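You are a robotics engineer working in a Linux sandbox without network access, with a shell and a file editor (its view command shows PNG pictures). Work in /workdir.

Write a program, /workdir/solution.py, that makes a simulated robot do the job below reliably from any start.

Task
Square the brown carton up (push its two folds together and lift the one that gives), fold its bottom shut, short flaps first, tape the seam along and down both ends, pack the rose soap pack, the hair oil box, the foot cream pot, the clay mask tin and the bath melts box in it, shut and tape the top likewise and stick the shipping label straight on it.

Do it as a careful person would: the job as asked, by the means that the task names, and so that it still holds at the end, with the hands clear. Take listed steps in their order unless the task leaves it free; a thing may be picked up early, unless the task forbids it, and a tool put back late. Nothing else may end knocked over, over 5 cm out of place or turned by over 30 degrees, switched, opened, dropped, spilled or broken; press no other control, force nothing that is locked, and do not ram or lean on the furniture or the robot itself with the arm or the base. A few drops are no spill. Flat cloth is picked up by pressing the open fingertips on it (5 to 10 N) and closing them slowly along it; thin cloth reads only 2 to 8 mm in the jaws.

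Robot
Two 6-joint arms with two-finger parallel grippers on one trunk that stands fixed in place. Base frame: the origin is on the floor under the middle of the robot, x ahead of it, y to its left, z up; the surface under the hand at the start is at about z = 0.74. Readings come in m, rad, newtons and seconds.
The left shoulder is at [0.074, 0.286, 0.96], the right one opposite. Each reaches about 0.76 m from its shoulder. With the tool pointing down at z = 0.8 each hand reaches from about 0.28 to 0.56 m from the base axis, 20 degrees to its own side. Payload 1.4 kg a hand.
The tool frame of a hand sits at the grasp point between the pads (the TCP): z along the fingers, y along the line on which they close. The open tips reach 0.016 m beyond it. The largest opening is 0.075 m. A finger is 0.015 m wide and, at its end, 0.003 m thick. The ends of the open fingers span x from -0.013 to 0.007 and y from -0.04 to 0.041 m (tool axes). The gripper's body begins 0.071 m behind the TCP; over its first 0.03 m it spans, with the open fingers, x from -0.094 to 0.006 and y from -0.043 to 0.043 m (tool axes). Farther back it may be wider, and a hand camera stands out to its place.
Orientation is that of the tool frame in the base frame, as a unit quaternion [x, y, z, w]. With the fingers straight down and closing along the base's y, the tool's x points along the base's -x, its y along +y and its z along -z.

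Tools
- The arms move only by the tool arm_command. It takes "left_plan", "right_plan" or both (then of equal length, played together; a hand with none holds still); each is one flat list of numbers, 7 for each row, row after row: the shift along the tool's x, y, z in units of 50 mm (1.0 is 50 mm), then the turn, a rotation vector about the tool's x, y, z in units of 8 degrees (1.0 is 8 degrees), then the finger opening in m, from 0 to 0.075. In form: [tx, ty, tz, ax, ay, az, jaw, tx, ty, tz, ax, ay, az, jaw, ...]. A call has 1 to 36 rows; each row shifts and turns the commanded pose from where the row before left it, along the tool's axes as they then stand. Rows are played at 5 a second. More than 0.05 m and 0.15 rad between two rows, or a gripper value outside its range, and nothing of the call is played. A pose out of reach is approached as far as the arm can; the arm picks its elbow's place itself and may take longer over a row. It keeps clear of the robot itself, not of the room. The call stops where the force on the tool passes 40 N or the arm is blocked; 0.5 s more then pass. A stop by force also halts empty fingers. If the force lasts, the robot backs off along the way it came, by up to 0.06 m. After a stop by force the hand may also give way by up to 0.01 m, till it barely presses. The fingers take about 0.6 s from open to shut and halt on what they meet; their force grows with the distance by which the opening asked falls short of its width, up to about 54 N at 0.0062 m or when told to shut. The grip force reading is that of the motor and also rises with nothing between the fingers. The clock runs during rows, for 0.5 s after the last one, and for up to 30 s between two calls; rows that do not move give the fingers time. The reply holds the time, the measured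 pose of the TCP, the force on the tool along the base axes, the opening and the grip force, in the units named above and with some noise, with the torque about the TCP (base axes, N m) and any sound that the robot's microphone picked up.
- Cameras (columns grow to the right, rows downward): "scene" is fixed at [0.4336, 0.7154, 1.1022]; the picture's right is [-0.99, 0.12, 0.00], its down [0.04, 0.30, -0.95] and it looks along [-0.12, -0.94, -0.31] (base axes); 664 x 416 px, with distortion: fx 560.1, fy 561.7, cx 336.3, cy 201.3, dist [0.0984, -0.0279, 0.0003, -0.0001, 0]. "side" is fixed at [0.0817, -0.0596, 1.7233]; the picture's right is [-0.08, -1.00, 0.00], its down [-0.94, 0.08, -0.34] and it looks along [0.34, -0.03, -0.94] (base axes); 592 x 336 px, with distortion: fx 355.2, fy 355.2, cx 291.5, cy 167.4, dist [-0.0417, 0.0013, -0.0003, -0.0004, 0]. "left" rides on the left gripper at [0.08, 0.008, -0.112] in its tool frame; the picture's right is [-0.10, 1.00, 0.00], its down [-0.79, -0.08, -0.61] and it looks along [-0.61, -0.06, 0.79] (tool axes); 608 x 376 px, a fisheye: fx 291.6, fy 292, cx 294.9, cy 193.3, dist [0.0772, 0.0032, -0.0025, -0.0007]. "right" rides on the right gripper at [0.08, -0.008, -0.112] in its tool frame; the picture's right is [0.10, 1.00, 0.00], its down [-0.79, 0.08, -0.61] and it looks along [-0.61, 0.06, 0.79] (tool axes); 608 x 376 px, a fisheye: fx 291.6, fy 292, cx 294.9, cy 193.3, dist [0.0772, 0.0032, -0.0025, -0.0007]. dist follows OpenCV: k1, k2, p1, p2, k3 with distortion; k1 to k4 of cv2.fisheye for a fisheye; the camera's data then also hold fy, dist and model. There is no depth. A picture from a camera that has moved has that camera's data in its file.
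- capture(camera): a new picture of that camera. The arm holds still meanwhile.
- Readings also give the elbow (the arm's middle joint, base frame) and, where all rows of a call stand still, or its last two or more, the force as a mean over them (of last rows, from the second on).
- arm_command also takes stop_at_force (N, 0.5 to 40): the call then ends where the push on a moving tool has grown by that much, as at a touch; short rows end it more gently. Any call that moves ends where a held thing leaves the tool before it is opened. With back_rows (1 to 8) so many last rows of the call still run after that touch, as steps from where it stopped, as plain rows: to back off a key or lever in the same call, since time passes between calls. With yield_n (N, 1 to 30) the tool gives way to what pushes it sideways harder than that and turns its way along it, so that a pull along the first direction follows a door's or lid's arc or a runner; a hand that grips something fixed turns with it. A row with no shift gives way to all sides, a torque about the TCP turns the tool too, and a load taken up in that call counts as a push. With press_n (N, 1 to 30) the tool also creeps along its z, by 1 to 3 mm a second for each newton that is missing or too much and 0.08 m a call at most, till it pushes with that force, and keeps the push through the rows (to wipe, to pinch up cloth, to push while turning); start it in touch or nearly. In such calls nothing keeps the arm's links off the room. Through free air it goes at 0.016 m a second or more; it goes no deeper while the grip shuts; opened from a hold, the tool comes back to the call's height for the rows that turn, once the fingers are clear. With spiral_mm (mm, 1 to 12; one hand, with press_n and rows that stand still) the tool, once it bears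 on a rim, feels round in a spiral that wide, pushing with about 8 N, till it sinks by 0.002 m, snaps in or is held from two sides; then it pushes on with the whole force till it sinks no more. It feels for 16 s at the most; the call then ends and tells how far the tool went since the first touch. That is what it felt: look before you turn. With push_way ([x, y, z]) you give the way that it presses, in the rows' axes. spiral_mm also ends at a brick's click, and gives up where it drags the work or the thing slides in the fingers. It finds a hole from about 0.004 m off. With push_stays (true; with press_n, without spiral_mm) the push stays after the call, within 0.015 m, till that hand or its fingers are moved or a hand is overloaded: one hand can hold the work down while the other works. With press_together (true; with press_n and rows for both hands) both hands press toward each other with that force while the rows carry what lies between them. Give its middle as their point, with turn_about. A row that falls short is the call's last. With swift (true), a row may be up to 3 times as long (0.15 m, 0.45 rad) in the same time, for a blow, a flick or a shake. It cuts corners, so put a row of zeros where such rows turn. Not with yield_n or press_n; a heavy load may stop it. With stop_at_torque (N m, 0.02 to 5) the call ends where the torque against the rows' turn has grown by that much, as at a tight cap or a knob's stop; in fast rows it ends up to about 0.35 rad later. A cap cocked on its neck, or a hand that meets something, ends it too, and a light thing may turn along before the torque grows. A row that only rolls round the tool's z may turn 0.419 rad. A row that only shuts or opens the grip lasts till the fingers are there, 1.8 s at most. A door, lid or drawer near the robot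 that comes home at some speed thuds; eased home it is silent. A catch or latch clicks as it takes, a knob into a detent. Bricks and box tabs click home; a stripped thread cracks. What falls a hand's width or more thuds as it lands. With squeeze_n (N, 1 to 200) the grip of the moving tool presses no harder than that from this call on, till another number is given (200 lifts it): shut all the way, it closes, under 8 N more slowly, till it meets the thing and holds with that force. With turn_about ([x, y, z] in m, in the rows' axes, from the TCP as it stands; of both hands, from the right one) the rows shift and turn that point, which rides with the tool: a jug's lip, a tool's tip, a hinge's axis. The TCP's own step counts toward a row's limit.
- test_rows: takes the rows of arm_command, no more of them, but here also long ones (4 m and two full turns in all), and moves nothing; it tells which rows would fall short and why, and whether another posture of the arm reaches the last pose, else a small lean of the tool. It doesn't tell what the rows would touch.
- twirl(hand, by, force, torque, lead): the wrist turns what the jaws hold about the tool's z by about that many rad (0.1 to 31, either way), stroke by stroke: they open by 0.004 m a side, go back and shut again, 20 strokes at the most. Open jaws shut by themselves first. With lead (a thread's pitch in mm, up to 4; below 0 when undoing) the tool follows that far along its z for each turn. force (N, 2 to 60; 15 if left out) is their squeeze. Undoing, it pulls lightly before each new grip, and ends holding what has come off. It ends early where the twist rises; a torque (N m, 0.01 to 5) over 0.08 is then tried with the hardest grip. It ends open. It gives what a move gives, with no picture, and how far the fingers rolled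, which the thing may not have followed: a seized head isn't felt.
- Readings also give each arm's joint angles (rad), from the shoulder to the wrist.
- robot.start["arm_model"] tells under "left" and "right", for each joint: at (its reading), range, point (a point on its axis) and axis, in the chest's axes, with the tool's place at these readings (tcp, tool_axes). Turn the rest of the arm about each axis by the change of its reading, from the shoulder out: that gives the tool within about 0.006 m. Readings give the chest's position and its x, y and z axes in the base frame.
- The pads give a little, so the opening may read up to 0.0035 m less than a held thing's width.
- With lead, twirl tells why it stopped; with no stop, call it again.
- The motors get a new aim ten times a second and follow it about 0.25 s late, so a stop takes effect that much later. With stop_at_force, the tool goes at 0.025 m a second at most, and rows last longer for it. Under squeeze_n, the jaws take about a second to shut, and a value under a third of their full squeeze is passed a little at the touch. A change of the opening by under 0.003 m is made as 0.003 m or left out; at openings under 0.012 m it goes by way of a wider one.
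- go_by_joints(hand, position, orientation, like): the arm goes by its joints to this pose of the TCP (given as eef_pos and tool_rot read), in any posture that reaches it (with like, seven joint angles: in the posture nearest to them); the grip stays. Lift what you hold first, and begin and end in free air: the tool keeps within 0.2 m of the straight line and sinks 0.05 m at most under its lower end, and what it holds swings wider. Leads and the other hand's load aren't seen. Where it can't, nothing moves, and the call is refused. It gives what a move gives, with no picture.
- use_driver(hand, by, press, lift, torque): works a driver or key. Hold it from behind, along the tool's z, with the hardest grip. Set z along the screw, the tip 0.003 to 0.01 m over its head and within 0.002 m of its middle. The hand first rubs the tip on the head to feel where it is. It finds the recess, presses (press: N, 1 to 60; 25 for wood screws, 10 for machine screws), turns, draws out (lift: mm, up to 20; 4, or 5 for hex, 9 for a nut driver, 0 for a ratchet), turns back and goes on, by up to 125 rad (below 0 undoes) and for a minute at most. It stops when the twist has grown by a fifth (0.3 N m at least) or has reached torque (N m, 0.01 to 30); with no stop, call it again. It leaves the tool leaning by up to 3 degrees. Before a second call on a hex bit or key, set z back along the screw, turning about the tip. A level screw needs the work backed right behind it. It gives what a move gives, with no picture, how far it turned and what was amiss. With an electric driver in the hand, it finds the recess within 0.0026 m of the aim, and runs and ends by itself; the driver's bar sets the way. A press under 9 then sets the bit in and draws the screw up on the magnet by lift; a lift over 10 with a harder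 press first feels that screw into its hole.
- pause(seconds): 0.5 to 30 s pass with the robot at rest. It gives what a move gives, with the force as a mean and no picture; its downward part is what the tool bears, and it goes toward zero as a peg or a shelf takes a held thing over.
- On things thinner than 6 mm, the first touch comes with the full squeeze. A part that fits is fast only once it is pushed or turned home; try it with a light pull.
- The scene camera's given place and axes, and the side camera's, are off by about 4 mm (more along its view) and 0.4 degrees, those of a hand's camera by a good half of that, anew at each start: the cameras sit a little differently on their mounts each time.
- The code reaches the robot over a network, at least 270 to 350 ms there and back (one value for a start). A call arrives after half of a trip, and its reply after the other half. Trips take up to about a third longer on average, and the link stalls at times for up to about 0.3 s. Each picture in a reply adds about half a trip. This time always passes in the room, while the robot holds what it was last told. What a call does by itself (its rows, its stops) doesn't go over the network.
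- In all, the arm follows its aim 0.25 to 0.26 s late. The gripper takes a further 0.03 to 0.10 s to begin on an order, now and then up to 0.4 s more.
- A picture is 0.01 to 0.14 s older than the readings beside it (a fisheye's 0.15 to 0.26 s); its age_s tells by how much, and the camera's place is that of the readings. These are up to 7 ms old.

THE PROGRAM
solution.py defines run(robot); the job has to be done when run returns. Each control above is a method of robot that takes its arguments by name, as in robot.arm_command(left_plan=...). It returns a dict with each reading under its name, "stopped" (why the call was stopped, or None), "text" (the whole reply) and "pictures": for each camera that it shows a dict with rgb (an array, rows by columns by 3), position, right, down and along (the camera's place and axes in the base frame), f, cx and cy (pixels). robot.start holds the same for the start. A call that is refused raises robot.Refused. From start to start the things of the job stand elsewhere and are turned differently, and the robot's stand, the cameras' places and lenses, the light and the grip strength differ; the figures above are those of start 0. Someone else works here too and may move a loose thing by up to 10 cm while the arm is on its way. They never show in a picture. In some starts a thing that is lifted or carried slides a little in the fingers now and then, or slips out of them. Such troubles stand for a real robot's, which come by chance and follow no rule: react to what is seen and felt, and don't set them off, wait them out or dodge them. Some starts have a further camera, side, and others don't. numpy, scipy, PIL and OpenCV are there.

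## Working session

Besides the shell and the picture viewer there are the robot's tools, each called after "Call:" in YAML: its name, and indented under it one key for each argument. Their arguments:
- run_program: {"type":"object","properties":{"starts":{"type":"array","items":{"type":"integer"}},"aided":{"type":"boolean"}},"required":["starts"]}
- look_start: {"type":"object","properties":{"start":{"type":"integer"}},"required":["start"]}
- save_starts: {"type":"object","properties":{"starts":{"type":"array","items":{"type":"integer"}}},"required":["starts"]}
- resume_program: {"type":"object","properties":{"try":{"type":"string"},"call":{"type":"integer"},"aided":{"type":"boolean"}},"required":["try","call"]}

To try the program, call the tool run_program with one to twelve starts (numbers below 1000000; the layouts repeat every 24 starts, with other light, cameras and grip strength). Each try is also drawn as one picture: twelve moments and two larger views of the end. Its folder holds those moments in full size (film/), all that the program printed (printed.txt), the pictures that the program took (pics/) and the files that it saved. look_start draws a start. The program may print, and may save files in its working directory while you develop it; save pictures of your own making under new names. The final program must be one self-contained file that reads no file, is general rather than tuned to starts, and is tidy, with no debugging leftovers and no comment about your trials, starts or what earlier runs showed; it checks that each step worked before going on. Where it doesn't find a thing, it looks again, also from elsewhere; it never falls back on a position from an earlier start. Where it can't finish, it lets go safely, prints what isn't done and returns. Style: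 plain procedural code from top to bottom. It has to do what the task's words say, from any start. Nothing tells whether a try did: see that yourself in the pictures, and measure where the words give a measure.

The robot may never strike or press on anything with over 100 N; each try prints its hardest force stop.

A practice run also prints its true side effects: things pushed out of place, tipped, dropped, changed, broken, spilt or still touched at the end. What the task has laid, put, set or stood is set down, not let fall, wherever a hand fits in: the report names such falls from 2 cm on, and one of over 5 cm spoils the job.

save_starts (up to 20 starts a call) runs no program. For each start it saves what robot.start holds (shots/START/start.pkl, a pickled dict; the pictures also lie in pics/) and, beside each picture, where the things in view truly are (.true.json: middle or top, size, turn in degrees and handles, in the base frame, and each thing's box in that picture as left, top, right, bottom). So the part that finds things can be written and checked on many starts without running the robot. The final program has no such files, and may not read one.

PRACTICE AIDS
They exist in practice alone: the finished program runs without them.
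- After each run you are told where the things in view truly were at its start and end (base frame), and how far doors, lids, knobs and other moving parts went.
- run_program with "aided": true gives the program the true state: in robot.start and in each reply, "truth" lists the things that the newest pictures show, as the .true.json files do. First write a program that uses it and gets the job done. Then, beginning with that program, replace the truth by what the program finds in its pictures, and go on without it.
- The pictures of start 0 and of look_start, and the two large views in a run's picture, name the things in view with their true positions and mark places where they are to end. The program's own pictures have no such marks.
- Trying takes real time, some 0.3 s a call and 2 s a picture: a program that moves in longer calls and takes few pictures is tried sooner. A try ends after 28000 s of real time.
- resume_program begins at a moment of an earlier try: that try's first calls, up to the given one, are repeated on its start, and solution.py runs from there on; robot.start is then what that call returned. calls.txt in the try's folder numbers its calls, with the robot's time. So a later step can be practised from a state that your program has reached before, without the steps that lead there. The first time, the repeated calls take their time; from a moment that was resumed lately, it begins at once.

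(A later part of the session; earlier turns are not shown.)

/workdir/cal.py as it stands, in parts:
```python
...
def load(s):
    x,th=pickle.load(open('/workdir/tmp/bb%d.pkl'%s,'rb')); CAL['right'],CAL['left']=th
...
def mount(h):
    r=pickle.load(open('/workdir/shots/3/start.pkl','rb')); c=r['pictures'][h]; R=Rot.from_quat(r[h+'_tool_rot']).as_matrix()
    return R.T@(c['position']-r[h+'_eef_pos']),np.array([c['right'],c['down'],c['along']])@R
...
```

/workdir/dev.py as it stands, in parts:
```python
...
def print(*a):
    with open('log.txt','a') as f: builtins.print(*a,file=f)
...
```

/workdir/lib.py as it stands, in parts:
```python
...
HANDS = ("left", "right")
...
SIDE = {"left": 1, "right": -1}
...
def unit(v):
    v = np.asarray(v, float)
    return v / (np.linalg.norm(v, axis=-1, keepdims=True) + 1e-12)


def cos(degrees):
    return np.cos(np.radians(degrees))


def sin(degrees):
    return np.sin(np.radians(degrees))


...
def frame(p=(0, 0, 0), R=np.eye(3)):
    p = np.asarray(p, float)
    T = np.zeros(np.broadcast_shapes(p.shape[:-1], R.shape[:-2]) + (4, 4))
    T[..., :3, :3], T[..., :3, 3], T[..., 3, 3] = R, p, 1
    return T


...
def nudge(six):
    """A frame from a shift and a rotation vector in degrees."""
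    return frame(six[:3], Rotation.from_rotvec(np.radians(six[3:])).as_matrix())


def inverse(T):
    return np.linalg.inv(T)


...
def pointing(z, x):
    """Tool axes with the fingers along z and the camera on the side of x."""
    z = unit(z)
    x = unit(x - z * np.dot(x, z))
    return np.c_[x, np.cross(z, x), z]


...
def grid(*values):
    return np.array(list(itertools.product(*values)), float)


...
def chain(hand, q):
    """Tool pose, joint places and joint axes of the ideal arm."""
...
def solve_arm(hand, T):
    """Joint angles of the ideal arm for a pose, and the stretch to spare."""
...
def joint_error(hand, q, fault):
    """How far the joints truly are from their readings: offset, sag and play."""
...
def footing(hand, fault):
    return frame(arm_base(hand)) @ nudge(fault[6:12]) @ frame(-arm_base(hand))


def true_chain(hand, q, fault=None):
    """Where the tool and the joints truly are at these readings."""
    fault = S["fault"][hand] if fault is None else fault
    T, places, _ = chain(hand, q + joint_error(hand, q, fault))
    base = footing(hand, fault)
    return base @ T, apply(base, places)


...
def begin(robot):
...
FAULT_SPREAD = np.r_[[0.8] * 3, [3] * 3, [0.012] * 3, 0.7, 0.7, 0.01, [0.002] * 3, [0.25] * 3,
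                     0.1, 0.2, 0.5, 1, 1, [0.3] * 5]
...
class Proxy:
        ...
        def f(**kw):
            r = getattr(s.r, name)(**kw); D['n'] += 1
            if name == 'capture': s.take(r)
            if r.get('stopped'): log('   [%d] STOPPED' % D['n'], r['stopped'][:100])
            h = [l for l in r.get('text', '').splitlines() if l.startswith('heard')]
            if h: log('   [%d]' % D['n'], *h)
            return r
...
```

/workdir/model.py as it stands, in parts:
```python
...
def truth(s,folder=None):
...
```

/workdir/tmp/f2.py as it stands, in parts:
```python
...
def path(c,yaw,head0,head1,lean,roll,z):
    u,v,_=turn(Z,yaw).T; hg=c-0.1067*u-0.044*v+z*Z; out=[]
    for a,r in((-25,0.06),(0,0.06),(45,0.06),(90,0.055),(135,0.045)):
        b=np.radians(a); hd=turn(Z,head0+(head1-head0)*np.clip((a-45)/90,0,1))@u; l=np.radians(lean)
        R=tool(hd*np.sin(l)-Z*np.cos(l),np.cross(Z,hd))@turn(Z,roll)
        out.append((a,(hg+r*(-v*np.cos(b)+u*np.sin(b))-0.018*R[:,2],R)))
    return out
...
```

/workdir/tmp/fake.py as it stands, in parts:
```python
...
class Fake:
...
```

```bash
cd /workdir && cat src/p6_survey.py src/dev.py build.py; cat tmp/c1.py tmp/c2.py off.py tmp/fake.py
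```

```text
# ------------------------------------------------------- survey and calibration

# Postures (degrees) that look at the table and show up the faults of each joint.
SURVEY = {
    "left": [[8, 30, 129, 73, 19, 45], [0, 26, 158, -77, 16, 68], [15, 44, 123, -71, 28, -98],
             [13, 57, 48, 72, 32, -81], [27, 69, 26, 57, 53, 104], [62, 46, 65, 75, 120, 67],
             [74, 47, 71, 79, 132, -79], [68, 49, 65, 60, 140, -106],
             [52, -27, 164, -36, 130, -38], [42, -27, 149, -21, 77, 111]],
    "right": [[-8, -28, 138, 64, 95, 54], [-22, -8, 168, -26, 32, 57], [-20, 11, 166, -54, 29, -104],
              [-22, -19, 125, 14, 49, -93], [-17, 54, 44, 79, 86, -75], [-3, 58, 47, 79, 46, 58],
              [54, 40, 97, 68, 151, 39], [71, 37, 102, -5, 168, 108], [68, 31, 114, 77, 145, -96],
              [20, 0, 110, 50, 95, 0]]}


def card_stand(foot):
    """Room kept for the instruction card that leans at the back of the table."""
    return [block((0, 0.3), (-0.7, 0.3), (0, 0.32), frame([foot, 0, TABLE], turn(Y, 27)))]


def survey_pictures():
    S["things"] = {"unseen": [block((0.15, 0.9), (-0.8, 0.8), (TABLE, 0.83))],
                   "stand": card_stand(0.53)}
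    for hand in HANDS:
        park(hand)
    pics = [snap(name) for name in fixed_cameras()]
    for hand in HANDS:
        for q in np.radians(SURVEY[hand]):
            travel(hand, true_chain(hand, q)[0], exact=False)
            pics.append(snap(hand))
        park(hand)
    return pics


CARD = [((-0.35, 0.145, 0.18), (0.7, 0.06, 0.12))]
# Size, whether round, and colours (tone over that of the table, spread).
GOODS = {
    "rose soap pack": ((0.078, 0.05, 0.028), False, [((0.1, 0.07, -0.17), (0.6, 0.06, 0.07)),
                                                     ((-0.7, 0.45, -0.25), (0.6, 0.2, 0.12))]),
    "hair oil box": ((0.092, 0.034, 0.034), False, [((-0.2, 0.1, 0.5), (0.7, 0.08, 0.14))]),
    "foot cream pot": ((0.05, 0.05, 0.038), True, [((0.2, -0.07, -0.18), (0.5, 0.045, 0.07))]),
    "clay mask tin": ((0.054, 0.054, 0.028), True, [((-0.5, -0.39, 0.08), (0.6, 0.12, 0.13))]),
    "bath melts box": ((0.056, 0.046, 0.036), False, [((-0.3, -0.23, -0.39), (0.7, 0.08, 0.11))])}
FAULT_SPREAD = np.r_[[0.8] * 3, [3] * 3, [0.012] * 3, 0.7, 0.7, 0.01, [0.002] * 3, [0.25] * 3,
                     0.1, 0.2, 0.5, 1, 1, [0.3] * 5]
STAND_SPREAD = np.r_[[0.005] * 3, [0.4] * 3]


def lying_frame(x, y, yaw, shear):
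    """The middle of a carton whose near wall lies on the table at (x, y)."""
    middle = (HALF_WIDTH + BOARD / 2) * np.array([cos(shear), 0, sin(shear)]) + BOARD / 2 * Z
    return flat(x, y, yaw, TABLE) @ frame(middle, turn(X, 90))


def flat_carton(x, y, yaw):
    """Two layers of board, each of a short and a long panel with their flaps."""
    blocks = []
    for start, end, low, slope in ((-0.105, 0.105, 0, 0), (0.105, 0.255, 0, 2),
                                   (-0.105, 0.045, 0.004, 2), (0.045, 0.255, 0.009, 0)):
        panel = flat(x, y, yaw, TABLE) @ frame([start, 0, low], turn(Y, -slope))
        reach = HALF_HEIGHT + FLAP - 0.002 * slope
        blocks.append(block((0, end - start), (-reach, reach), (0, BOARD), panel))
    return blocks


def good_blocks(name, x, y, yaw, z=TABLE):
    (length, across, height), is_round, _ = GOODS[name]
    return [block((-length / 2, length / 2), (-across / 2, across / 2), (0, height),
                  flat(x, y, yaw, z), is_round)]


def feeder_blocks(x, y, yaw):
    """The label at (x, y), with its length along the heading, and the feeder under it."""
    T = flat(x, y, yaw, TABLE)
    return [block((-0.057, 0.057), (-0.038, 0.038), (0.0748, 0.0754), T),
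            block((-0.033, 0.085), (-0.06, 0.06), (0, 0.074), T)]


def matched_features(pics):
    """Pairs of sight lines (picture, picture, line, line) to the same spot of the room."""
    sift = cv2.SIFT_create(contrastThreshold=0.02)
    features = {}
    for k, pic in enumerate(pics):
        if pic["name"] in HANDS:
            grey = cv2.resize(cv2.cvtColor(pic["rgb"], cv2.COLOR_RGB2GRAY), None,
                              fx=1.5, fy=1.5, interpolation=cv2.INTER_CUBIC)
            free = cv2.resize(cv2.erode(pic["free"], np.ones((7, 7))), grey.shape[::-1])
            spots, looks = sift.detectAndCompute(grey, free)
            if len(spots) > 5:
                pixels = (np.array([spot.pt for spot in spots]) + 0.25) / 1.5 - 0.5
                features[k] = sight_lines(pic, pixels), np.sqrt(looks / looks.sum(1)[:, None])
    pairs = []
    for i, j in itertools.combinations(features, 2):
        unlike = 1 - features[i][1] @ features[j][1].T
        best, ranked = unlike.argmin(1), np.sort(unlike, 1)
        good = (ranked[:, 0] < 0.55 * ranked[:, 1]) & (unlike.argmin(0)[best] == range(len(best)))
        a, b = features[i][0][good], features[j][0][best[good]]
        A, B = pics[i]["T"], pics[j]["T"]
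        skew = np.cross(a @ A[:3, :3].T, b @ B[:3, :3].T) @ unit(B[:3, 3] - A[:3, 3])
        pairs += [(i, j, *a[k], *b[k]) for k in np.flatnonzero(np.abs(skew) < 0.15)[:40]]
    return np.array(pairs)


def pair_misses(frames, pairs):
    """By how many pixels the two sight lines of each pair pass each other."""
    A, B = frames[pairs[:, 0].astype(int)], frames[pairs[:, 1].astype(int)]
    a = np.einsum("nij,nj->ni", A[:, :3, :3], pairs[:, 2:5])
    b = np.einsum("nij,nj->ni", B[:, :3, :3], pairs[:, 5:8])
    base = unit(B[:, :3, 3] - A[:, :3, 3])
    norm = np.sqrt(2.001 - (a * base).sum(1) ** 2 - (b * base).sum(1) ** 2)
    return 290 * (np.cross(a, b) * base).sum(1) / norm


def calibrate(pics, pairs, things, reaches):
    """Fit the faults of arms and cameras, and the places of things {name: shape}."""
    cameras = [*HANDS, *fixed_cameras()]
    spreads = [FAULT_SPREAD if name in HANDS else STAND_SPREAD for name in cameras]
    spreads += [[0.02, 0.02, 5]] * len(things)
    cuts = np.cumsum([len(each) for each in spreads])[:-1]
    spread = np.concatenate(spreads)
    v = np.concatenate([S["fault"].get(name, np.zeros(6)) for name in cameras]
                       + [S["places"][name] for name in things])
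    prior = v * (np.arange(len(v)) >= len(v) - 3 * len(things))
    groups = {name: [k for k, pic in enumerate(pics) if pic["name"] == name] for name in cameras}

    def unpack(w):
        values = dict(zip([*cameras, *things], np.split(w, cuts)))
        frames = np.zeros((len(pics), 4, 4))
        for name, group in groups.items():
            every = {key: np.array([pics[k].get(key) for k in group]) for key in ("q", "given")}
            frames[group] = camera_frame(dict(every, name=name), values[name])
        return values, frames, [b for name in things for b in things[name](*values[name])]

    def misses(w):
        _, frames, blocks = unpack(w)
        edges = edge_misses(pics, frames, blocks, found) if found else []
        return np.r_[pair_misses(frames, pairs), edges]

    for reach in reaches:
        found = sightings(pics, unpack(v)[2], (), reach) if things else []
        weights = np.concatenate([np.ones(len(pairs))] + [0.5 * each[-1] for each in found])
        v, left, _ = robust_step(misses, v, prior, spread, weights, 0.3 * reach)
        values, frames, _ = unpack(v)
        for pic, T in zip(pics, frames):
            pic["T"], pic["eye"] = T, T[:3, 3]
        #D log("calibrate", reach, len(pairs), len(left) - len(pairs), np.median(np.abs(left[:len(pairs)])).round(2), np.median(np.abs(left[len(pairs):])).round(2) if found else "")
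    S["fault"].update({name: values[name] for name in cameras})
    S["places"].update({name: values[name] for name in things})
    for pic in pics:
        develop(pic)
    return np.mean(np.abs(left) < 1.5)


# ---- development aids
import builtins, pickle, os, time, json
np.set_printoptions(precision=3, suppress=True, linewidth=200)
D = dict(n=0, pics=[], truth={}, quiet=False)
def log(*a):
    if D.get('stdout'): builtins.print(*a)
    elif not D['quiet']:
        with open('log.txt', 'a') as f: builtins.print(*a, file=f)
def show(tag=''):
    log('[%d] %s t=%.0f' % (D['n'], tag, S['reading']['t']), *['| %s %d %d %d F %d %d %d w%.1f' % (h[0], *np.round(pose(h)[:3, 3] * 1000), *np.round(force(h)), width(h) * 1000) for h in HANDS])
def keep_pic(pic):
    pic['n'] = D['n']; pic['truth'] = dict(D['truth']); pic['tag'] = '%d %s' % (D['n'], pic['name'])
    D['pics'].append({k: v for k, v in pic.items() if k not in ('tone', 'free')})
def check_path(hand, q, room):
    if room.min() < 0: log('   UNREACHABLE', hand, np.round(np.degrees(q[room.argmin()])), '%.2f' % room.min())
    g = ball_gap(arm_balls(hand, q[-1:]), arm_balls(OTHER[hand], joints_for(OTHER[hand], S['aim'][OTHER[hand]])[0])).min()
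    if g < 0.005: log('   CLOSE arms %.3f' % g)
class Proxy:
    def __init__(s, r): s.r = r; s.start = r.start; s.Refused = r.Refused; s.take(r.start)
    def take(s, r):
        if 'truth' in r: D['truth'] = {t['name']: t for t in r['truth']}; D.setdefault('seen', {}).update(D['truth'])
    def __getattr__(s, name):
        def f(**kw):
            r = getattr(s.r, name)(**kw); D['n'] += 1
            if name == 'capture': s.take(r)
            if r.get('stopped'): log('   [%d] STOPPED' % D['n'], r['stopped'][:100])
            h = [l for l in r.get('text', '').splitlines() if l.startswith('heard')]
            if h: log('   [%d]' % D['n'], *h)
            return r
        return f
def save_pics():
    pickle.dump((D['pics'], {k: v for k, v in S.items() if k != 'robot'}), open('pics.pkl', 'wb'))
def mark(name):
    log('== %s at call %d t=%.0f' % (name, D['n'], S['reading']['t']))
    pickle.dump(({k: v for k, v in S.items() if k != 'robot'}, {k: v for k, v in D.items() if k != 'pics'}), open('mark_%s.pkl' % name, 'wb'))
def restore(robot, folder, name):
    s, d = pickle.load(open('%s/mark_%s.pkl' % (folder, name), 'rb')); S.clear(); S.update(s); D.update(d); S['robot'] = Proxy(robot)
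def start_no():
    return int(os.getcwd().split('start')[-1].split('_')[0])
"""build.py final | build.py EXP [text to add] | imported: load()"""
import sys,glob,re,os
os.chdir(os.path.dirname(os.path.abspath(__file__)))
def parts(): return ''.join(open(f).read() for f in sorted(glob.glob('src/p*.py')))
def dev(): return re.sub(r'#D ','',parts())+'\n'+open('src/dev.py').read()
open('lib.py','w').write(dev())
if __name__=='__main__':
    a=sys.argv[1:]
    if a and a[0]=='final': open('solution.py','w').write(re.sub(r'^ *#D .*\n','',parts(),flags=re.M).rstrip()+'\n')
    elif a: open('solution.py','w').write(dev()+'\n'+open(a[0]).read()+'\n'+'\n'.join(a[1:])+'\n')
import sys; sys.path.insert(0,'/workdir')
from off import *
import cal
for k in sys.argv[1:]:
    pics,n=loadrun(k); t=time.time(); pairs=matched_features(pics); print(np.bincount(pairs[:,:2].astype(int).ravel()),time.time()-t)
    D['stdout']=0; D['quiet']=1
    print(calibrate(pics,pairs,{},(50,25,12,6,4)),time.time()-t)
    S['white']={name:white_of([p for p in pics if p['name']==name]) for name in [*HANDS,*fixed_cameras()]}; print(S['white'])
    pl,sc=search(pics,[(filling(flat_carton(0,0,0)[2:]),CARD)],grid(np.arange(0.24,0.62,0.03),np.arange(-0.4,0.1,0.03),np.arange(-120,-50,12)),(0.03,0.03,12)); print(pl,sc,time.time()-t)
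    S['places']['carton']=pl; D['stdout']=1
    print(calibrate(pics,pairs,{'carton':flat_carton},(16,10,6,4,3,2.5)),time.time()-t)
    T=model.truth(n)['brown carton']; print(S['places'],T['centre'],T['yaw'])
    if n in(0,3,6):
        cal.load(n); G=flat(*T['centre'][:2],T['yaw'])@inverse(flat(*S['places']['carton']))
        for h,y,x in(('left',0,[0,-0.7,-1]),('right',-0.28,[0.3,0,-1])):
            P=[frame(p,pointing(x,-X)) for p in grid([0.33,0.45],[y-0.08,y+0.08],[0.76,0.92])]; q=joints_for(h,np.array(P))[0]
            e=np.array([(G@true_chain(h,a)[0])[:3,3]-cal.true_of(h,a)[0] for a in q])*1000; print(h,e.mean(0),e.std(0))
    montage([overlay(p,flat_carton(*S['places']['carton'])) for p in pics],'tmp/a.png',5,0.62)
import sys; sys.path.insert(0,'/workdir')
from off import *
import functools
D['stdout']=0; D['quiet']=1
for n in map(int,sys.argv[1:]):
    pics,_=loadrun('045_start%d'%n); last={h:None for h in HANDS}
    if n in(0,3,6):
        for h,r,c in pickle.load(open('runs/009_start%d/data.pkl'%n,'rb')):
            S['reading']=r; S['robot'].start=dict(S['robot'].start,pictures=dict(S['robot'].start['pictures'],**{h:c})); pics.append(snap(h))
    pairs=matched_features(pics); pairs=pairs[np.random.default_rng(0).random(len(pairs))<9000/len(pairs)]
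    calibrate(pics,pairs,{},(50,25,12,6,4)); T=model.truth(n)
    things={'carton':flat_carton}; S['places']['carton']=np.r_[T['brown carton']['centre'][:2],T['brown carton']['yaw']]
    for g in GOODS:
        if g in T: things[g]=functools.partial(good_blocks,g); S['places'][g]=np.r_[T[g]['centre'][:2],T[g]['yaw']]
    things['label']=lambda *a:feeder_blocks(*a)[:1]; g=T['shipping label']; S['places']['label']=np.r_[g['centre'][:2],g['yaw']+90]
    P0=np.array([S['places'][k] for k in things]); calibrate(pics,pairs,things,(16,10,6,4,3))
    N=len(pics); F0=np.array([p['T'] for p in pics]); v=np.r_[np.zeros(6*N),np.ravel([S['places'][k] for k in things])]; prior=np.r_[np.zeros(6*N),P0.ravel()]; spread=np.r_[np.tile([0.006]*3+[1.2]*3,N),np.tile([0.0003,0.0003,0.3],len(things))]
    def un(w):
        d=w[:6*N].reshape(N,6); return F0@frame(d[:,:3],Rotation.from_rotvec(d[:,3:],degrees=True).as_matrix()),[b for k,x in zip(things,w[6*N:].reshape(-1,3)) for b in things[k](*x)]
    for reach in(6,4,3,2,2):
        Fr,B=un(v)
        for p,t in zip(pics,Fr): p['T']=t; p['eye']=t[:3,3]
        found=sightings(pics,B,feeder_blocks(*S['places']['label'])[1:],reach); W=np.concatenate([np.ones(len(pairs))*2]+[0.5*f[-1] for f in found]); own=np.concatenate([[f[0]]*len(f[1]) for f in found])
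        def mis(w): Fr,B=un(w); return np.r_[pair_misses(Fr,pairs),edge_misses(pics,Fr,B,found)]
        r=mis(v); J=np.zeros((len(r),len(v))); m=len(pairs); pp=pairs.copy(); pp[:,1]+=N
        for k in range(6):
            d=np.zeros(len(v)); d[k:6*N:6]=spread[k]/1000; F2=un(v+d)[0]
            J[np.arange(m),pairs[:,0].astype(int)*6+k]=(pair_misses(np.r_[F2,Fr],pp)-r[:m])*1000; J[np.arange(m),pairs[:,1].astype(int)*6+k]=(pair_misses(np.r_[Fr,F2],pp)-r[:m])*1000
            J[m+np.arange(len(own)),own*6+k]=(edge_misses(pics,F2,B,found)-r[m:])*1000
        for k in range(6*N,len(v)): d=np.zeros(len(v)); d[k]=spread[k]/1000; J[:,k]=(mis(v+d)-r)*1000
        st=np.zeros(len(v)); sc=0.25*reach
        for _ in range(5):
            w=W/(1+((r+J@st)/sc)**2)/(2*sc)**2; A=J.T@(J*w[:,None])+np.eye(len(v)); st=-np.linalg.solve(A,J.T@(r*w)+(v-prior)/spread)
        v=v+st*spread; e=np.abs(r+J@st)
    C=np.linalg.inv(A)*np.outer(spread,spread); print(n,N,np.median(e[:m]),np.median(e[m:]),np.median(np.sqrt(np.diag(C))[:6*N].reshape(N,6),0)*([1000]*3+[1]*3)); print((v[6*N:].reshape(-1,3)-P0).T*[[1000],[1000],[1]])
    Fr=un(v)[0]; pickle.dump(([(p['name'],p.get('q'),Fr[k],C[6*k:6*k+6,6*k:6*k+6]) for k,p in enumerate(pics)],S['mount']),open('tmp/free%d.pkl'%n,'wb'))
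    montage([overlay(p,B+feeder_blocks(*S['places']['label'])[1:],s=1.5) for p in [pics[i] for i in(2,6,7,8,18,21)]],'tmp/a.png',2,1)
import sys,glob; sys.path[:0]=['/workdir','/workdir/tmp']
import lib; from lib import *; from fake import Fake; import model; from tools_m import montage
D['stdout']=1
def loadrun(k):
    d=sorted(glob.glob('runs/%s*'%k))[-1]; P,s=pickle.load(open(d+'/pics.pkl','rb')); n=int(d.split('start')[1]); S.clear(); S.update(s); S['robot']=Fake(n%24); return [develop(p) for p in P],n
def overlay(pic,blocks,cover=(),s=1,im=None):
    if im is None: im=cv2.resize(pic['rgb'][:,:,::-1],None,fx=s,fy=s,interpolation=cv2.INTER_CUBIC); e=cv2.resize(cv2.morphologyEx(pic['free'],cv2.MORPH_GRADIENT,np.ones((2,2))),im.shape[1::-1]); im[e>0]=(255,255,0)
    m=edge_marks(pic,blocks,cover)
    for p in (project(pic,mark_points(blocks,m))+0.5)*s-0.5: cv2.circle(im,tuple(np.round(p*8).astype(int).tolist()),10,(0,0,255),-1,cv2.LINE_AA,3)
    return im
import numpy as np, pickle
from scipy.spatial.transform import Rotation
class Fake:
    class Refused(Exception): pass
    def __init__(s,n):
        s.start=pickle.load(open('/workdir/shots/%d/start.pkl'%n,'rb')); s.r=dict(s.start); s.r.update(stopped=None,text=''); s.rows=0
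    def arm_command(s,**kw):
        s.r=dict(s.r)
        for h in('left','right'):
            if h+'_plan' in kw:
                p=np.array(s.r[h+'_eef_pos']); R=Rotation.from_quat(s.r[h+'_tool_rot']); P=np.reshape(kw[h+'_plan'],(-1,7))
                for row in P:
                    assert np.linalg.norm(row[:3])<=1 and np.linalg.norm(row[3:6])*8<=8.59,row
                    p=p+R.apply(row[:3]*0.05); R=R*Rotation.from_rotvec(row[3:6]*8,degrees=True)
                s.r[h+'_eef_pos']=p; s.r[h+'_tool_rot']=R.as_quat(); s.r[h+'_width']=row[6]
        s.r['t']+=len(P)*0.2+0.9; return s.r
    def pause(s,seconds): return s.r
    def capture(s,camera): return s.start
```

```bash
cd /workdir && python3 build.py && cat > tmp/c3.py <<'E'
import sys; sys.path.insert(0,'/workdir')
from off import *
from scipy.optimize import least_squares
begin(Fake(0))
data={n:pickle.load(open('tmp/free%d.pkl'%n,'rb')) for n in(0,3,6,17,20,23)}
def res(h,V,mount,f,extra=None):
    out=[]
    q=np.array([v[1] for v in V]); T=true_chain(h,q,f)[0]@mount@nudge(f[12:18])
    for t,v in zip(T,V):
        d=inverse(v[2])@t; out.append(np.r_[d[:3,3],Rotation.from_matrix(d[:3,:3]).as_rotvec(degrees=True)])
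    return np.array(out)
for n,(V,M) in data.items():
  for h in HANDS:
    W=[v for v in V if v[0]==h]; L=[np.linalg.cholesky(np.linalg.inv(v[3]+np.diag([0.0004]*3+[0.05]*3)**2)).T for v in W]
    def r(f): e=res(h,W,M[h],f); return np.r_[np.concatenate([l@x for l,x in zip(L,e)]),f/FAULT_SPREAD]
    s=least_squares(r,np.zeros(28),x_scale=FAULT_SPREAD,loss='soft_l1'); f=s.x; e=res(h,W,M[h],f)
    print(n,h[0],len(W),'rms',np.sqrt(np.median(e**2,0))*([1000]*3+[1]*3),'chi',np.mean(s.fun**2).round(2))
    print('    off',f[:6].round(1),'base',(f[6:9]*1000).round(1),f[9:11].round(2),'cam',(f[12:15]*1000).round(1),f[15:18].round(2),'sag',f[18:23].round(2),'lash',f[23:].round(2))
E
python3 tmp/c3.py
```

```text
0 l 28 rms [0.976 0.673 0.985 0.101 0.11  0.086] chi 18.86
    off [ 0.5  0.1 -0.2  4.7  0.9  1.3] base [18.5  3.5 -5.2] [-0.07 -0.64] cam [ 1.6 -0.3  1.7] [-0.14  0.13  0.03] sag [0.04 0.09 0.37 0.56 0.19] lash [ 0.01 -0.03  0.21  0.    0.03]
0 r 28 rms [0.803 0.637 0.38  0.113 0.112 0.076] chi 2.7
    off [ 0.3  0.5 -0.3  3.   1.4 -0.8] base [10.7  1.6 -6.3] [ 0.15 -1.62] cam [-0.4  0.4  5. ] [-0.19 -0.31 -0.17] sag [ 0.04  0.07  0.32  0.54 -0.07] lash [ 0.06 -0.04  0.06  0.07  0.09]
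3 l 28 rms [0.733 0.581 0.525 0.073 0.116 0.108] chi 2.2
    off [0.5 0.2 0.2 0.1 1.7 0.1] base [ 1.1 -2.8 -3.4] [-0.17 -0.99] cam [ 1.8 -0.4  2. ] [0.16 0.15 0.04] sag [ 0.03  0.04  0.37  0.6  -0.03] lash [0.02 0.02 0.11 0.16 0.1 ]
3 r 28 rms [0.709 0.641 0.684 0.142 0.081 0.091] chi 2.13
    off [-0.2 -0.4 -0.2 -3.5 -0.5 -1.6] base [-14.2   1.3  -0.1] [ 0.   -0.45] cam [-0.8  0.4  2.4] [ 0.04 -0.11 -0.06] sag [ 0.05  0.06  0.32  0.61 -0.18] lash [-0.05 -0.03  0.06  0.12  0.05]
6 l 28 rms [0.517 0.433 0.693 0.073 0.092 0.055] chi 1.53
    off [-0.7  0.7  0.5 -0.4 -2.2  3.1] base [ 3.5  4.1 -0.2] [-0.07 -1.13] cam [ 0.4  0.8 -1.2] [-0.1   0.03 -0.01] sag [0.03 0.02 0.32 0.62 0.67] lash [ 0.08  0.06  0.16  0.11 -0.  ]
6 r 28 rms [0.826 0.723 0.561 0.088 0.067 0.124] chi 5.45
    off [-0.9  0.3  0.  -3.7 -2.8  1.9] base [-13.4  -3.5   6. ] [-0.01 -0.73] cam [ 2.3 -1.7  4.2] [ 0.24 -0.04 -0.08] sag [0.04 0.08 0.48 0.52 0.07] lash [ 0.04  0.   -0.08  0.17  0.09]
17 l 10 rms [0.484 0.739 0.515 0.049 0.034 0.042] chi 2.61
    off [ 0.2 -0.3  0.7  2.2  0.2 -1.1] base [13.1 -0.9 -2.7] [-0.06 -0.82] cam [-0.5  0.2 -2.3] [-0.08 -0.03  0.01] sag [ 0.06 -0.01  0.58  0.79  0.12] lash [-0.03  0.08  0.18  0.08  0.02]
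17 r 10 rms [0.361 0.453 0.404 0.15  0.077 0.05 ] chi 0.95
    off [-0.3  0.2 -0.6  1.8 -0.5 -0.4] base [ 6.1  0.4 -0.1] [ 0.05 -0.3 ] cam [1.4 1.6 0.6] [ 0.14 -0.01 -0.06] sag [0.03 0.05 0.33 1.02 0.06] lash [ 0.03 -0.07  0.12  0.04 -0.03]
20 l 10 rms [0.901 0.642 0.571 0.075 0.044 0.056] chi 2.07
    off [-0.4  0.3 -0.1 -3.4 -1.  -2.8] base [-12.8  -1.1  -0.2] [ 0.14 -1.09] cam [ 3.2 -1.4 -0.8] [-0.24 -0.02 -0.07] sag [ 0.05  0.06  0.22  0.78 -0.07] lash [ 0.04 -0.02  0.18  0.06  0.01]
20 r 10 rms [0.757 0.803 0.826 0.154 0.061 0.071] chi 1.5
    off [-0.4  0.  -0.3 -1.7 -0.8 -1.5] base [-6.2  0.3  2. ] [-0.07 -0.46] cam [ 2.4 -0.4  2.3] [-0.27  0.18  0.04] sag [0.04 0.05 0.41 0.29 0.05] lash [ 0.   -0.04  0.07  0.08  0.11]
23 l 10 rms [0.863 0.699 0.771 0.07  0.077 0.056] chi 1.31
    off [-0.1  0.3  0.1  0.5 -0.3  1.1] base [ 2.6  0.8 -1.1] [ 0.03 -0.7 ] cam [ 3.4  1.6 -4.5] [0.07 0.31 0.07] sag [ 0.03 -0.01  0.27  0.99  0.17] lash [0.04 0.01 0.19 0.03 0.  ]
23 r 10 rms [0.573 0.602 0.763 0.104 0.079 0.084] chi 1.69
    off [-0.3  0.7 -0.1  2.7 -0.8  2.8] base [10.5 -3.2 -2. ] [ 0.13 -1.42] cam [-0.1 -1.5  0.6] [-0.13  0.02  0.04] sag [0.03 0.   0.43 0.94 0.32] lash [ 0.08 -0.01  0.13  0.11  0.01]
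```

```bash
cd /workdir && cat >> tmp/c3.py <<'E'
    st=pickle.load(open('shots/%d/start.pkl'%n,'rb')); T0=frame(st[h+'_eef_pos'],Rotation.from_quat(st[h+'_tool_rot']).as_matrix()); q0=solve_arm(h,T0)[0]
    Tt=true_chain(h,q0,f)[0]; print('    START',T0[:3,3],((Tt-T0)[:3,3]*1000).round(1),Rotation.from_matrix(Tt[:3,:3]@T0[:3,:3].T).as_rotvec(degrees=True).round(1),end=' ')
    T1=frame([0.42,0.15*SIDE[h],0.8],pointing(-Z,-X)); Tt=true_chain(h,solve_arm(h,T1)[0],f)[0]; print('low',((Tt-T1)[:3,3]*1000).round(1))
    if len(W)>10 and n==0:
        for v,x in zip(W,e): print('       ',np.degrees(v[1]).round(),(x*([1000]*3+[1]*3)).round(2),(np.sqrt(np.diag(v[3]))*([1000]*3+[1]*3)).round(2)[[0,3]])
E
python3 tmp/c3.py | grep -v off
```

```text
0 l 28 rms [0.976 0.673 0.985 0.101 0.11  0.086] chi 18.86
    START [0.272 0.039 0.956] [ 4.7 16.7 -2.8] [4.2 2.1 0.8] low [ 0.7  9.  -0.8]
        [  8.  30. 129.  72.  20.  45.] [ 0.59 -1.54 -1.13 -0.27  0.1  -0.04] [1.41 0.15]
        [  1.  26. 158. -76.  16.  68.] [ 2.81  2.11  1.36  0.   -0.4  -0.02] [0.63 0.06]
        [ 15.  44. 123. -72.  27. -97.] [-1.51  1.46  2.5   0.23  0.03  0.24] [0.69 0.09]
        [ 13.  56.  51.  71.  31. -82.] [ 1.01  0.09  1.97 -0.05 -0.03  0.04] [0.9  0.07]
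        [ 27.  69.  26.  57.  52. 104.] [-14.93  -3.29  -0.43   0.02  -0.01   0.04] [0.51 0.09]
        [ 62.  46.  65.  75. 119.  67.] [ 0.88 -4.33  6.3   1.91  1.12  3.06] [1.39 0.17]
        [ 74.  47.  71.  78. 131. -79.] [-1.78  0.04 -0.61 -0.16  0.46  0.32] [0.63 0.1 ]
        [  68.   49.   64.   61.  139. -106.] [-2.12 -1.88 -0.98 -0.24  0.25  0.09] [0.8  0.18]
        [ 52. -26. 164. -36. 130. -38.] [3.49 0.95 0.21 0.03 0.11 0.17] [0.8  0.07]
        [ 42. -27. 148. -21.  77. 110.] [ 0.23  0.27 -1.53 -0.02 -0.11  0.02] [0.65 0.07]
        [36. 37. 74. 50. 52. 56.] [ 0.52 -0.41 -0.27  0.   -0.05 -0.12] [0.46 0.08]
        [32. 43. 77. 27. 35. 91.] [-0.2   0.95 -0.19  0.1  -0.06 -0.24] [0.56 0.07]
        [21. 56. 58. 80. 37. 92.] [-1.62  1.22  0.36  0.04 -0.05 -0.08] [0.76 0.08]
        [29. 62. 59. 53. 28. 15.] [ 1.7   0.66  3.12  0.29 -0.16  0.01] [0.53 0.13]
        [50. 61. 36. 57. 46. 20.] [-2.95  0.52  0.33 -0.38  0.12  0.19] [0.38 0.07]
        [ 50.  60.  29.  65.  58. -42.] [ 6.24 -1.15  2.37  0.97 -0.37 -1.42] [0.74 0.08]
        [ 41.  34.  61.  49.  67. -94.] [-0.56 -1.02 -0.99 -0.02  0.1  -0.1 ] [0.72 0.08]
        [ 39.  44.  62.  34.  63. -95.] [-0.17 -0.55  0.11  0.01  0.03  0.01] [0.53 0.08]
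        [ 20.  45.  54.  66.  68. -62.] [ 0.85 -0.68 -0.03 -0.05  0.   -0.12] [0.74 0.08]
        [ 35.   1.  92.  47.  78. -51.] [ 0.05  0.81 -0.85  0.14 -0.06  0.11] [0.78 0.07]
        [ 39.   7. 106.  18.  81. -43.] [-0.63  0.48 -0.16  0.1  -0.15  0.01] [0.61 0.06]
        [ 30.  -8. 139. -23.  80. -42.] [ 1.92  0.19 -0.48 -0.01 -0.03 -0.05] [0.64 0.07]
        [ 35.  -1. 144. -37.  78. -71.] [ 1.5   1.1   1.14 -0.14 -0.33  0.08] [0.53 0.07]
        [ 38.  10. 137. -31.  75. -75.] [-0.13 -0.37  1.42 -0.31 -0.11 -0.01] [0.44 0.08]
        [ 39.  19. 149. -79.  41. -96.] [ 0.64 -0.62  1.2  -0.15 -0.13 -0.04] [0.64 0.09]
        [ 21. -11. 129.  31.  58. -68.] [-0.94  0.41 -1.87  0.09  0.1  -0.09] [0.6  0.08]
        [ 25.  -9. 140.   5.  70. -17.] [ 0.05 -0.55 -0.03  0.05 -0.18  0.  ] [0.42 0.06]
        [ 22.  32. 106.  35.  11. -13.] [ 1.1   0.27 -1.47 -0.14  0.19 -0.4 ] [0.47 0.08]
0 r 28 rms [0.803 0.637 0.38  0.113 0.112 0.076] chi 2.7
    START [ 0.333 -0.213  0.956] [-0.6 -4.9 -0. ] [-2.2  1.6  1.1] low [ 2.1 -5.9  0.4]
        [ -8. -28. 138.  64.  95.  53.] [-2.56 -0.47  0.39  0.05  0.01  0.02] [0.6  0.11]
        [-22.  -8. 168. -26.  32.  56.] [ 0.82  0.51 -0.98  0.42 -0.09 -0.13] [0.9  0.09]
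        [ -20.   10.  166.  -55.   30. -103.] [-0.62 -0.66  0.63 -0.23  0.26 -0.24] [0.57 0.1 ]
        [-22. -19. 126.  13.  48. -93.] [ 1.26  0.48 -1.14  0.1  -0.12  0.08] [0.64 0.1 ]
        [-17.  54.  44.  78.  86. -75.] [-0.6  -0.28 -0.28  0.12  0.14 -0.01] [0.82 0.1 ]
        [-3. 58. 48. 78. 46. 57.] [ 0.04  0.86  0.55  0.01 -0.07  0.14] [0.49 0.09]
        [ 54.  40.  97.  68. 150.  39.] [ 1.68  1.92 -0.01  0.13 -0.25 -0.03] [1.26 0.1 ]
        [ 71.  37. 101.  -4. 168. 108.] [-0.53 -1.18 -1.15  0.02  0.13  0.16] [0.75 0.07]
        [ 68.  31. 113.  76. 145. -95.] [ 1.33 -2.72  0.38 -0.5  -0.05 -0.36] [0.42 0.09]
        [ 20.   0. 110.  51.  96.  -0.] [ 0.5  -1.1   0.11 -0.15 -0.12  0.16] [0.73 0.09]
        [ 43.  14.  85.  76. 105.  96.] [-1.14 -0.7  -0.86 -0.02  0.06 -0.02] [0.6  0.09]
        [ 40.   1. 107.  48. 122.  79.] [-0.87  2.91  1.48  0.15  0.05  0.03] [0.55 0.06]
        [ -8.   4. 125.  43.  71.  94.] [ 0.78  0.14 -0.1   0.1  -0.23 -0.07] [0.49 0.11]
        [ -9.  10. 123.  39.  63.  97.] [ 1.58  0.56  0.05  0.01 -0.1   0.07] [0.51 0.11]
        [-23.   7. 127.  35.  53.  84.] [ 0.52  0.59 -0.87  0.11  0.07 -0.19] [0.53 0.14]
        [-16.  31. 101.  42.  55. 109.] [-0.08 -4.39 -0.22 -0.85  0.02  0.05] [0.59 0.11]
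        [ -7.  -8. 100.  60.  77. 103.] [-1.66  0.2  -0.16  0.06  0.07 -0.27] [0.68 0.12]
        [18. 44. 44. 76. 60. 85.] [ 0.29 -1.34  0.36 -0.26 -0.05  0.03] [0.66 0.11]
        [16. 55. 39. 82. 91. 88.] [ 1.78  0.84  0.86 -0.09 -0.23  0.06] [0.38 0.06]
        [ 52.  47.  36.  79. 114. 105.] [ 0.61 -0.09  1.06 -0.15 -0.07  0.16] [0.56 0.07]
        [ 39.  22.  83.  73. 114. -83.] [-0.53 -0.51 -0.34  0.05  0.03  0.16] [0.64 0.09]
        [ 52.  27.  94.  51. 137. -99.] [-1.05  0.61  0.18  0.06  0.06 -0.22] [0.63 0.08]
        [ 29.  20. 103.  26. 138. -85.] [-0.7   0.35 -0.38  0.11 -0.22  0.01] [0.49 0.09]
        [ 33.  -5. 110.  37. 114. -81.] [-2.55 -0.08  0.12 -0.2   0.36  0.03] [0.62 0.08]
        [ 49.  16. 116.  30. 153. -56.] [-2.36 -0.21 -0.77 -0.03  0.15  0.01] [0.71 0.08]
        [ -1.  31.  66.  77.  91. -61.] [-0.08 -0.8   0.38 -0.12  0.17 -0.09] [0.66 0.09]
        [-26.  16.  88.  63.  60. -72.] [-0.38 -1.77  0.12 -0.38  0.14 -0.31] [0.87 0.12]
        [ -26.    0.   85.   67.   66. -103.] [ 1.98  1.14 -1.6   0.18 -0.16 -0.05] [0.99 0.11]
3 l 28 rms [0.733 0.581 0.525 0.073 0.116 0.108] chi 2.2
    START [0.251 0.469 1.015] [-2.  -1.3 -3. ] [ 0.6  0.6 -0.4] low [ 0.9  0.1 -2. ]
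3 r 28 rms [0.709 0.641 0.684 0.142 0.081 0.091] chi 2.13
    START [ 0.258 -0.088  1.008] [-3.4  9.8  0.3] [ 2.6 -3.   1.4] low [ 0.9  5.  -0. ]
6 l 28 rms [0.517 0.433 0.693 0.073 0.092 0.055] chi 1.53
    START [0.269 0.45  0.955] [ 4.9 -2.2 -3.5] [-2.6 -1.4  3.8] low [ 2.1  1.4 -1.6]
6 r 28 rms [0.826 0.723 0.561 0.088 0.067 0.124] chi 5.45
    START [ 0.305 -0.135  1.015] [-2.6  7.7  4. ] [ 3.6 -1.7 -2.6] low [-1.3  3.3  3.2]
17 l 10 rms [0.484 0.739 0.515 0.049 0.034 0.042] chi 2.61
    START [ 0.275 -0.014  0.956] [ 5.5  8.6 -3.2] [ 2.5  0.9 -1.3] low [ 2.2  4.  -0.8]
17 r 10 rms [0.361 0.453 0.404 0.15  0.077 0.05 ] chi 0.95
    START [ 0.324 -0.319  0.955] [1.4 0.6 2.2] [0.6 1.3 0.2] low [ 2.  -2.3  1. ]
20 l 10 rms [0.901 0.642 0.571 0.075 0.044 0.056] chi 2.07
    START [0.36  0.167 0.956] [ 0.7 -4.8 -0.9] [-1.6 -3.3 -2.4] low [ 1.8 -3.  -1.2]
20 r 10 rms [0.757 0.803 0.826 0.154 0.061 0.071] chi 1.5
    START [ 0.308 -0.131  1.007] [0.3 3.4 1.9] [ 1.3 -1.4  1.2] low [1.7 1.1 1.3]
23 l 10 rms [0.863 0.699 0.771 0.07  0.077 0.056] chi 1.31
    START [0.293 0.405 0.955] [ 1.3 -1.2 -0.5] [-0.6  0.   1.2] low [ 1.2  1.3 -1.1]
23 r 10 rms [0.573 0.602 0.763 0.104 0.079 0.084] chi 1.69
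    START [ 0.328 -0.287  1.016] [-0.2 -0.6  2.9] [ 0.7  2.  -3.1] low [ 2.3 -5.   2.5]
```

```bash
cd /workdir && cat > tmp/c4.py <<'E'
import sys; sys.path.insert(0,'/workdir')
from off import *
from scipy.optimize import least_squares
begin(Fake(0))
data={n:pickle.load(open('tmp/free%d.pkl'%n,'rb')) for n in(0,3,6,17,20,23)}
def res(h,V,mount,f):
    q=np.array([v[1] for v in V]); T=true_chain(h,q,f)[0]@mount@nudge(f[12:18]); d=inverse(np.array([v[2] for v in V]))@T
    return np.c_[d[:,:3,3],Rotation.from_matrix(d[:,:3,:3]).as_rotvec(degrees=True)]
mean=np.zeros(28); sp=FAULT_SPREAD.copy()
for it in range(4):
  F={};Cs=[]
  for n,(V,M) in data.items():
    for h in HANDS:
      W=[v for v in V if v[0]==h]; L=np.array([np.linalg.cholesky(np.linalg.inv(v[3]+np.diag([0.0005]*3+[0.07]*3)**2)).T for v in W])
      def r(f): e=np.einsum('nij,nj->ni',L,res(h,W,M[h],f)); m=np.linalg.norm(e,axis=1)[:,None]; return np.r_[(e*np.sqrt(np.log1p((m/4)**2))*4/m).ravel(),(f-mean)/sp]
      s=least_squares(r,mean,x_scale=sp); F[n,h]=s.x; Cs.append(np.diag(np.linalg.inv(s.jac.T@s.jac)))
  A=np.array(list(F.values())); mean=A.mean(0); mean[[0,4,5,7,9,11,13,15,16,17]]=0; sp=np.sqrt(((A-mean)**2).mean(0)+np.mean(Cs,0))
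print(mean.round(4)); print(sp.round(4))
for h in HANDS:
  best=[]
  for p in grid(np.arange(0.25,0.55,0.03),np.arange(-0.1,0.45,0.03)*SIDE[h],np.arange(0.76,1.0,0.04)):
    T1=frame(p,pointing(-Z,-X)); q,room=solve_arm(h,T1)
    if room<0: continue
    e=np.array([(true_chain(h,q,f)[0]-T1)[:3,3] for (n,hh),f in F.items() if hh==h])*1000; best.append((np.linalg.norm(e.std(0)),p,e.mean(0),e.std(0)))
  for b in sorted(best,key=lambda b:b[0])[:3]: print(h,*b)
pickle.dump(F,open('tmp/F.pkl','wb'))
E
python3 tmp/c4.py
```

```text
[ 0.     0.269 -0.037  0.175  0.     0.     0.002  0.    -0.001  0.    -0.872  0.     0.001  0.     0.001  0.     0.     0.     0.037  0.043  0.367  0.71   0.086  0.039 -0.006  0.108  0.075  0.047]
[0.425 0.235 0.282 2.677 1.315 1.807 0.011 0.002 0.003 0.076 0.364 0.01  0.001 0.001 0.003 0.156 0.186 0.14  0.006 0.02  0.049 0.141 0.524 0.209 0.231 0.05  0.04  0.046]
left 1.5482110172861385 [0.46 0.29 0.76] [ 0.969  0.085 -0.855] [1.173 0.866 0.521]
left 1.5488443798717675 [0.43 0.29 0.76] [ 1.036  0.092 -0.673] [1.162 0.893 0.5  ]
left 1.5779494092995343 [0.43 0.29 0.8 ] [ 0.964  0.103 -0.751] [1.202 0.887 0.509]
right 1.2299938511623147 [ 0.49 -0.29  0.8 ] [ 1.043 -0.549  1.321] [0.686 0.412 0.934]
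right 1.239460789075266 [ 0.49 -0.29  0.76] [ 1.174 -0.531  1.322] [0.687 0.404 0.95 ]
right 1.243739756236017 [ 0.46 -0.29  0.8 ] [ 1.18  -0.405  1.491] [0.704 0.487 0.902]
```

```bash
cd /workdir && cat > tmp/c5.py <<'E'
import sys; sys.path.insert(0,'/workdir')
from off import *
from scipy.optimize import least_squares
begin(Fake(0))
data={n:pickle.load(open('tmp/free%d.pkl'%n,'rb')) for n in(0,3,6)}
F=pickle.load(open('tmp/F.pkl','rb'))
def model_(h,q,f,x,kind):
    g=f.copy(); 
    e=joint_error(h,q,g)
    if kind=='sin': e=e+np.radians(x[:6]*np.sin(q)+x[6:12]*np.cos(q))
    if kind=='gain': e=e+np.radians(x[:6]*q)
    if kind=='sin2': e=e+np.radians(x[:6]*np.sin(2*q)+x[6:12]*np.cos(2*q))
    T=footing(h,f)@chain(h,q+e)[0]
    if kind=='aff': T[:,:3,3]+=(T[:,:3,3]-[0.46,0.29*SIDE[h],0.78])@x[:9].reshape(3,3).T*0.02
    if kind=='link':
        P,A=chain(h,q+e)[1:]; T[:,:3,3]+=sum(x[k]*0.003*unit(P[:,k+1]-P[:,k]) for k in range(4))+sum(x[4+k]*0.003*A[:,k] for k in (1,4,5))
    return T
for kind in('none','aff','gain','sin','sin2','link'):
  tot=[]
  for n,(V,M) in data.items():
    for h in HANDS:
      W=[v for v in V if v[0]==h]; L=np.array([np.linalg.cholesky(np.linalg.inv(v[3]+np.diag([0.0003]*3+[0.04]*3)**2)).T for v in W]); q=np.array([v[1] for v in W]); I=inverse(np.array([v[2] for v in W]))
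      def r(w):
        f=w[:28]; d=I@model_(h,q,f,w[28:],kind)@M[h]@nudge(f[12:18]); e=np.c_[d[:,:3,3],Rotation.from_matrix(d[:,:3,:3]).as_rotvec(degrees=True)]
        e=np.einsum('nij,nj->ni',L,e); m=np.linalg.norm(e,axis=1)[:,None]; return np.r_[(e*np.sqrt(np.log1p((m/4)**2))*4/m).ravel(),f/FAULT_SPREAD,w[28:]]
      s=least_squares(r,np.r_[F[n,h],np.zeros(12)],x_scale=np.r_[FAULT_SPREAD,np.ones(12)]); tot.append(2*s.cost)
      if kind in('aff','gain','link'): print('   ',s.x[28:].round(2),s.x[10].round(2))
  print(kind,np.round(tot))
E
python3 tmp/c5.py
```

```text
none [558. 386. 336. 318. 257. 412.]
    [-0.46  0.01 -0.07  0.02 -0.23 -0.41  0.13 -0.03 -0.44  0.    0.    0.  ] -0.65
    [-0.45 -0.28  0.17  0.12 -0.08  0.26 -0.07 -0.12 -0.03  0.    0.    0.  ] -1.62
    [-0.49  0.08  0.32  0.02 -0.22  0.29  0.04  0.08 -0.32  0.    0.    0.  ] -1.01
    [-0.36  0.06 -0.06 -0.04 -0.21  0.55  0.02  0.18 -0.32  0.    0.    0.  ] -0.44
    [ 0.06 -0.13  0.34  0.18 -0.09 -0.01 -0.23  0.19  0.13  0.    0.    0.  ] -1.12
    [-0.28 -0.22  0.17 -0.02 -0.03  0.51 -0.27  0.01 -0.1   0.    0.    0.  ] -0.7
aff [520. 342. 270. 263. 231. 377.]
    [-0.17 -0.04 -0.33 -0.25 -0.05 -0.01  0.    0.    0.    0.    0.    0.  ] -0.72
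    [ 0.03 -0.12 -0.38 -0.38 -0.06 -0.06  0.    0.    0.    0.    0.    0.  ] -1.58
    [-0.14 -0.14 -0.37 -0.31  0.23  0.    0.    0.    0.    0.    0.    0.  ] -1.03
    [-0.12 -0.04 -0.39 -0.27  0.11 -0.02  0.    0.    0.    0.    0.    0.  ] -0.45
    [-0.07 -0.51  0.13 -0.    0.16  0.01  0.    0.    0.    0.    0.    0.  ] -1.07
    [-0.12 -0.94 -0.29 -0.47  0.14 -0.03  0.    0.    0.    0.    0.    0.  ] -0.76
gain [537. 356. 296. 289. 233. 376.]
sin [496. 334. 289. 283. 231. 369.]
sin2 [495. 346. 297. 276. 234. 378.]
    [ 0.05 -0.68 -0.41 -0.14 -0.    0.17 -0.   -0.   -0.01 -0.11  0.    0.  ] -0.64
    [-0.09 -0.66 -0.06  0.03 -0.    0.16 -0.   -0.   -0.14  0.82  0.    0.  ] -1.59
    [-0.08 -0.64 -0.59 -0.19  0.   -0.02 -0.    0.    0.02 -0.06  0.    0.  ] -1.0
    [ 0.12 -0.69 -0.53 -0.18  0.   -0.17 -0.   -0.   -0.17  0.27  0.    0.  ] -0.43
    [-0.56 -0.    0.41 -0.    0.   -0.15 -0.   -0.   -0.18  0.45  0.    0.  ] -1.11
    [ 0.39 -0.46 -0.2  -0.31 -0.    0.13 -0.   -0.    0.26  1.    0.    0.  ] -0.77
link [532. 352. 296. 291. 244. 387.]
```

```bash
cd /workdir && cat gunm.py; grep -n "GUN" -A8 body.py | head -40; python3 - <<'E'
import sys; sys.path.insert(0,'/workdir')
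import model,numpy as np
R={}
for n in range(44):
    for k,t in model.truth(n).items(): R.setdefault(k,[]).append([*t['centre'],t['yaw']] if 'centre' in t else [0]*4)
for k,v in R.items(): v=np.array(v); print(k,len(v),v.min(0).round(2),v.max(0).round(2))
print(model.truth(3))
E
```

```text
import numpy as np
def circ(c,r,z,n=24): return [np.array([c[0]+r*np.cos(t),c[1]+r*np.sin(t),z]) for t in np.linspace(0,2*np.pi,n+1)]
def poly(p): return list(zip(p,p[1:]))
def boxe(x,y,z):
    E=[]
    for a in x:
        for b in y: E.append((np.array([a,b,z[0]]),np.array([a,b,z[1]])))
    for a in x:
        for c in z: E.append((np.array([a,y[0],c]),np.array([a,y[1],c])))
    for b in y:
        for c in z: E.append((np.array([x[0],b,c]),np.array([x[1],b,c])))
    return E
def gun_edges():
    E=[]
    for z in(-0.024,0.024): E+=poly(circ((0,0),0.012,z,12))+poly(circ((-0.108,0.0594),0.054,z))
    E+=poly(circ((-0.108,0.0594),0.038,0.024))
    E+=boxe((-0.292,-0.166),(0.030,0.052),(-0.017,0.017))
    E+=[(np.array([-0.012,0.0245,-0.025]),np.array([-0.012,0.0245,0.025]))]
    return E
def place(E,p,R): return [(p+R@a,p+R@b) for a,b in E]
from kin import *
def gun_at(p,sig,al):
    s,a=np.radians([sig,al]); e=np.array([np.cos(s),np.sin(s),0]); Z=np.array([0,0,1.])
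    h=np.cos(a)*e-np.sin(a)*Z; n=np.cos(a)*Z+np.sin(a)*e
    return np.array(p,float),np.c_[h,n,np.cross(h,n)]
def grip_of(lam,flip=False,h=-0.192,u=-0.006):
    l=np.radians(lam); R=tool([np.sin(l),0,-np.cos(l)],[1 if flip else -1,0,0]); return np.array([h,0.0335,u]),R
def comp(a,b): return a[0]+a[1]@b[0],a[1]@b[1]
def inv(a): return -a[1].T@a[0],a[1].T
19:GUN_BALLS=np.vstack([rod((-0.175,0.033,0),(-0.283,0.033,0),0.018),rod((0,0,-0.02),(0,0,0.015),0.013),rod((-0.02,0.015,-0.01),(-0.06,0.03,-0.01),0.022),rod((-0.02,0.015,0.01),(-0.06,0.03,0.01),0.02)]+[[[-0.105+0.034*np.cos(t),0.06+0.034*np.sin(t),u,0.021] for t in np.arange(10)*0.628 for u in(-0.012,0.008)]])
20-def gap(a,b): return (cdist(a[:,:3],b[:,:3])-a[:,3:]-b[:,3]).min()
21-def whole(h,T,w,held=None):
22-    B=[put(hand_balls(w),T),arm_balls(h,T)]
23-    if held is not None: B.append(put(held,T))
24-    return np.vstack(B)
25-def plates(c,R,ang={}):
26-    u,v,w=R.T; out={}
27-    for n,d,e,off,half,hz in(('l',-u,v,0.1067,0.072,0.044),('r',u,v,0.1067,0.072,0.044),('f',-v,u,0.0767,0.105,0.048),('b',v,u,0.0767,0.105,0.048)):Traceback (most recent call last):
  File "<stdin>", line 5, in <module>
KeyError: 'yaw'
```

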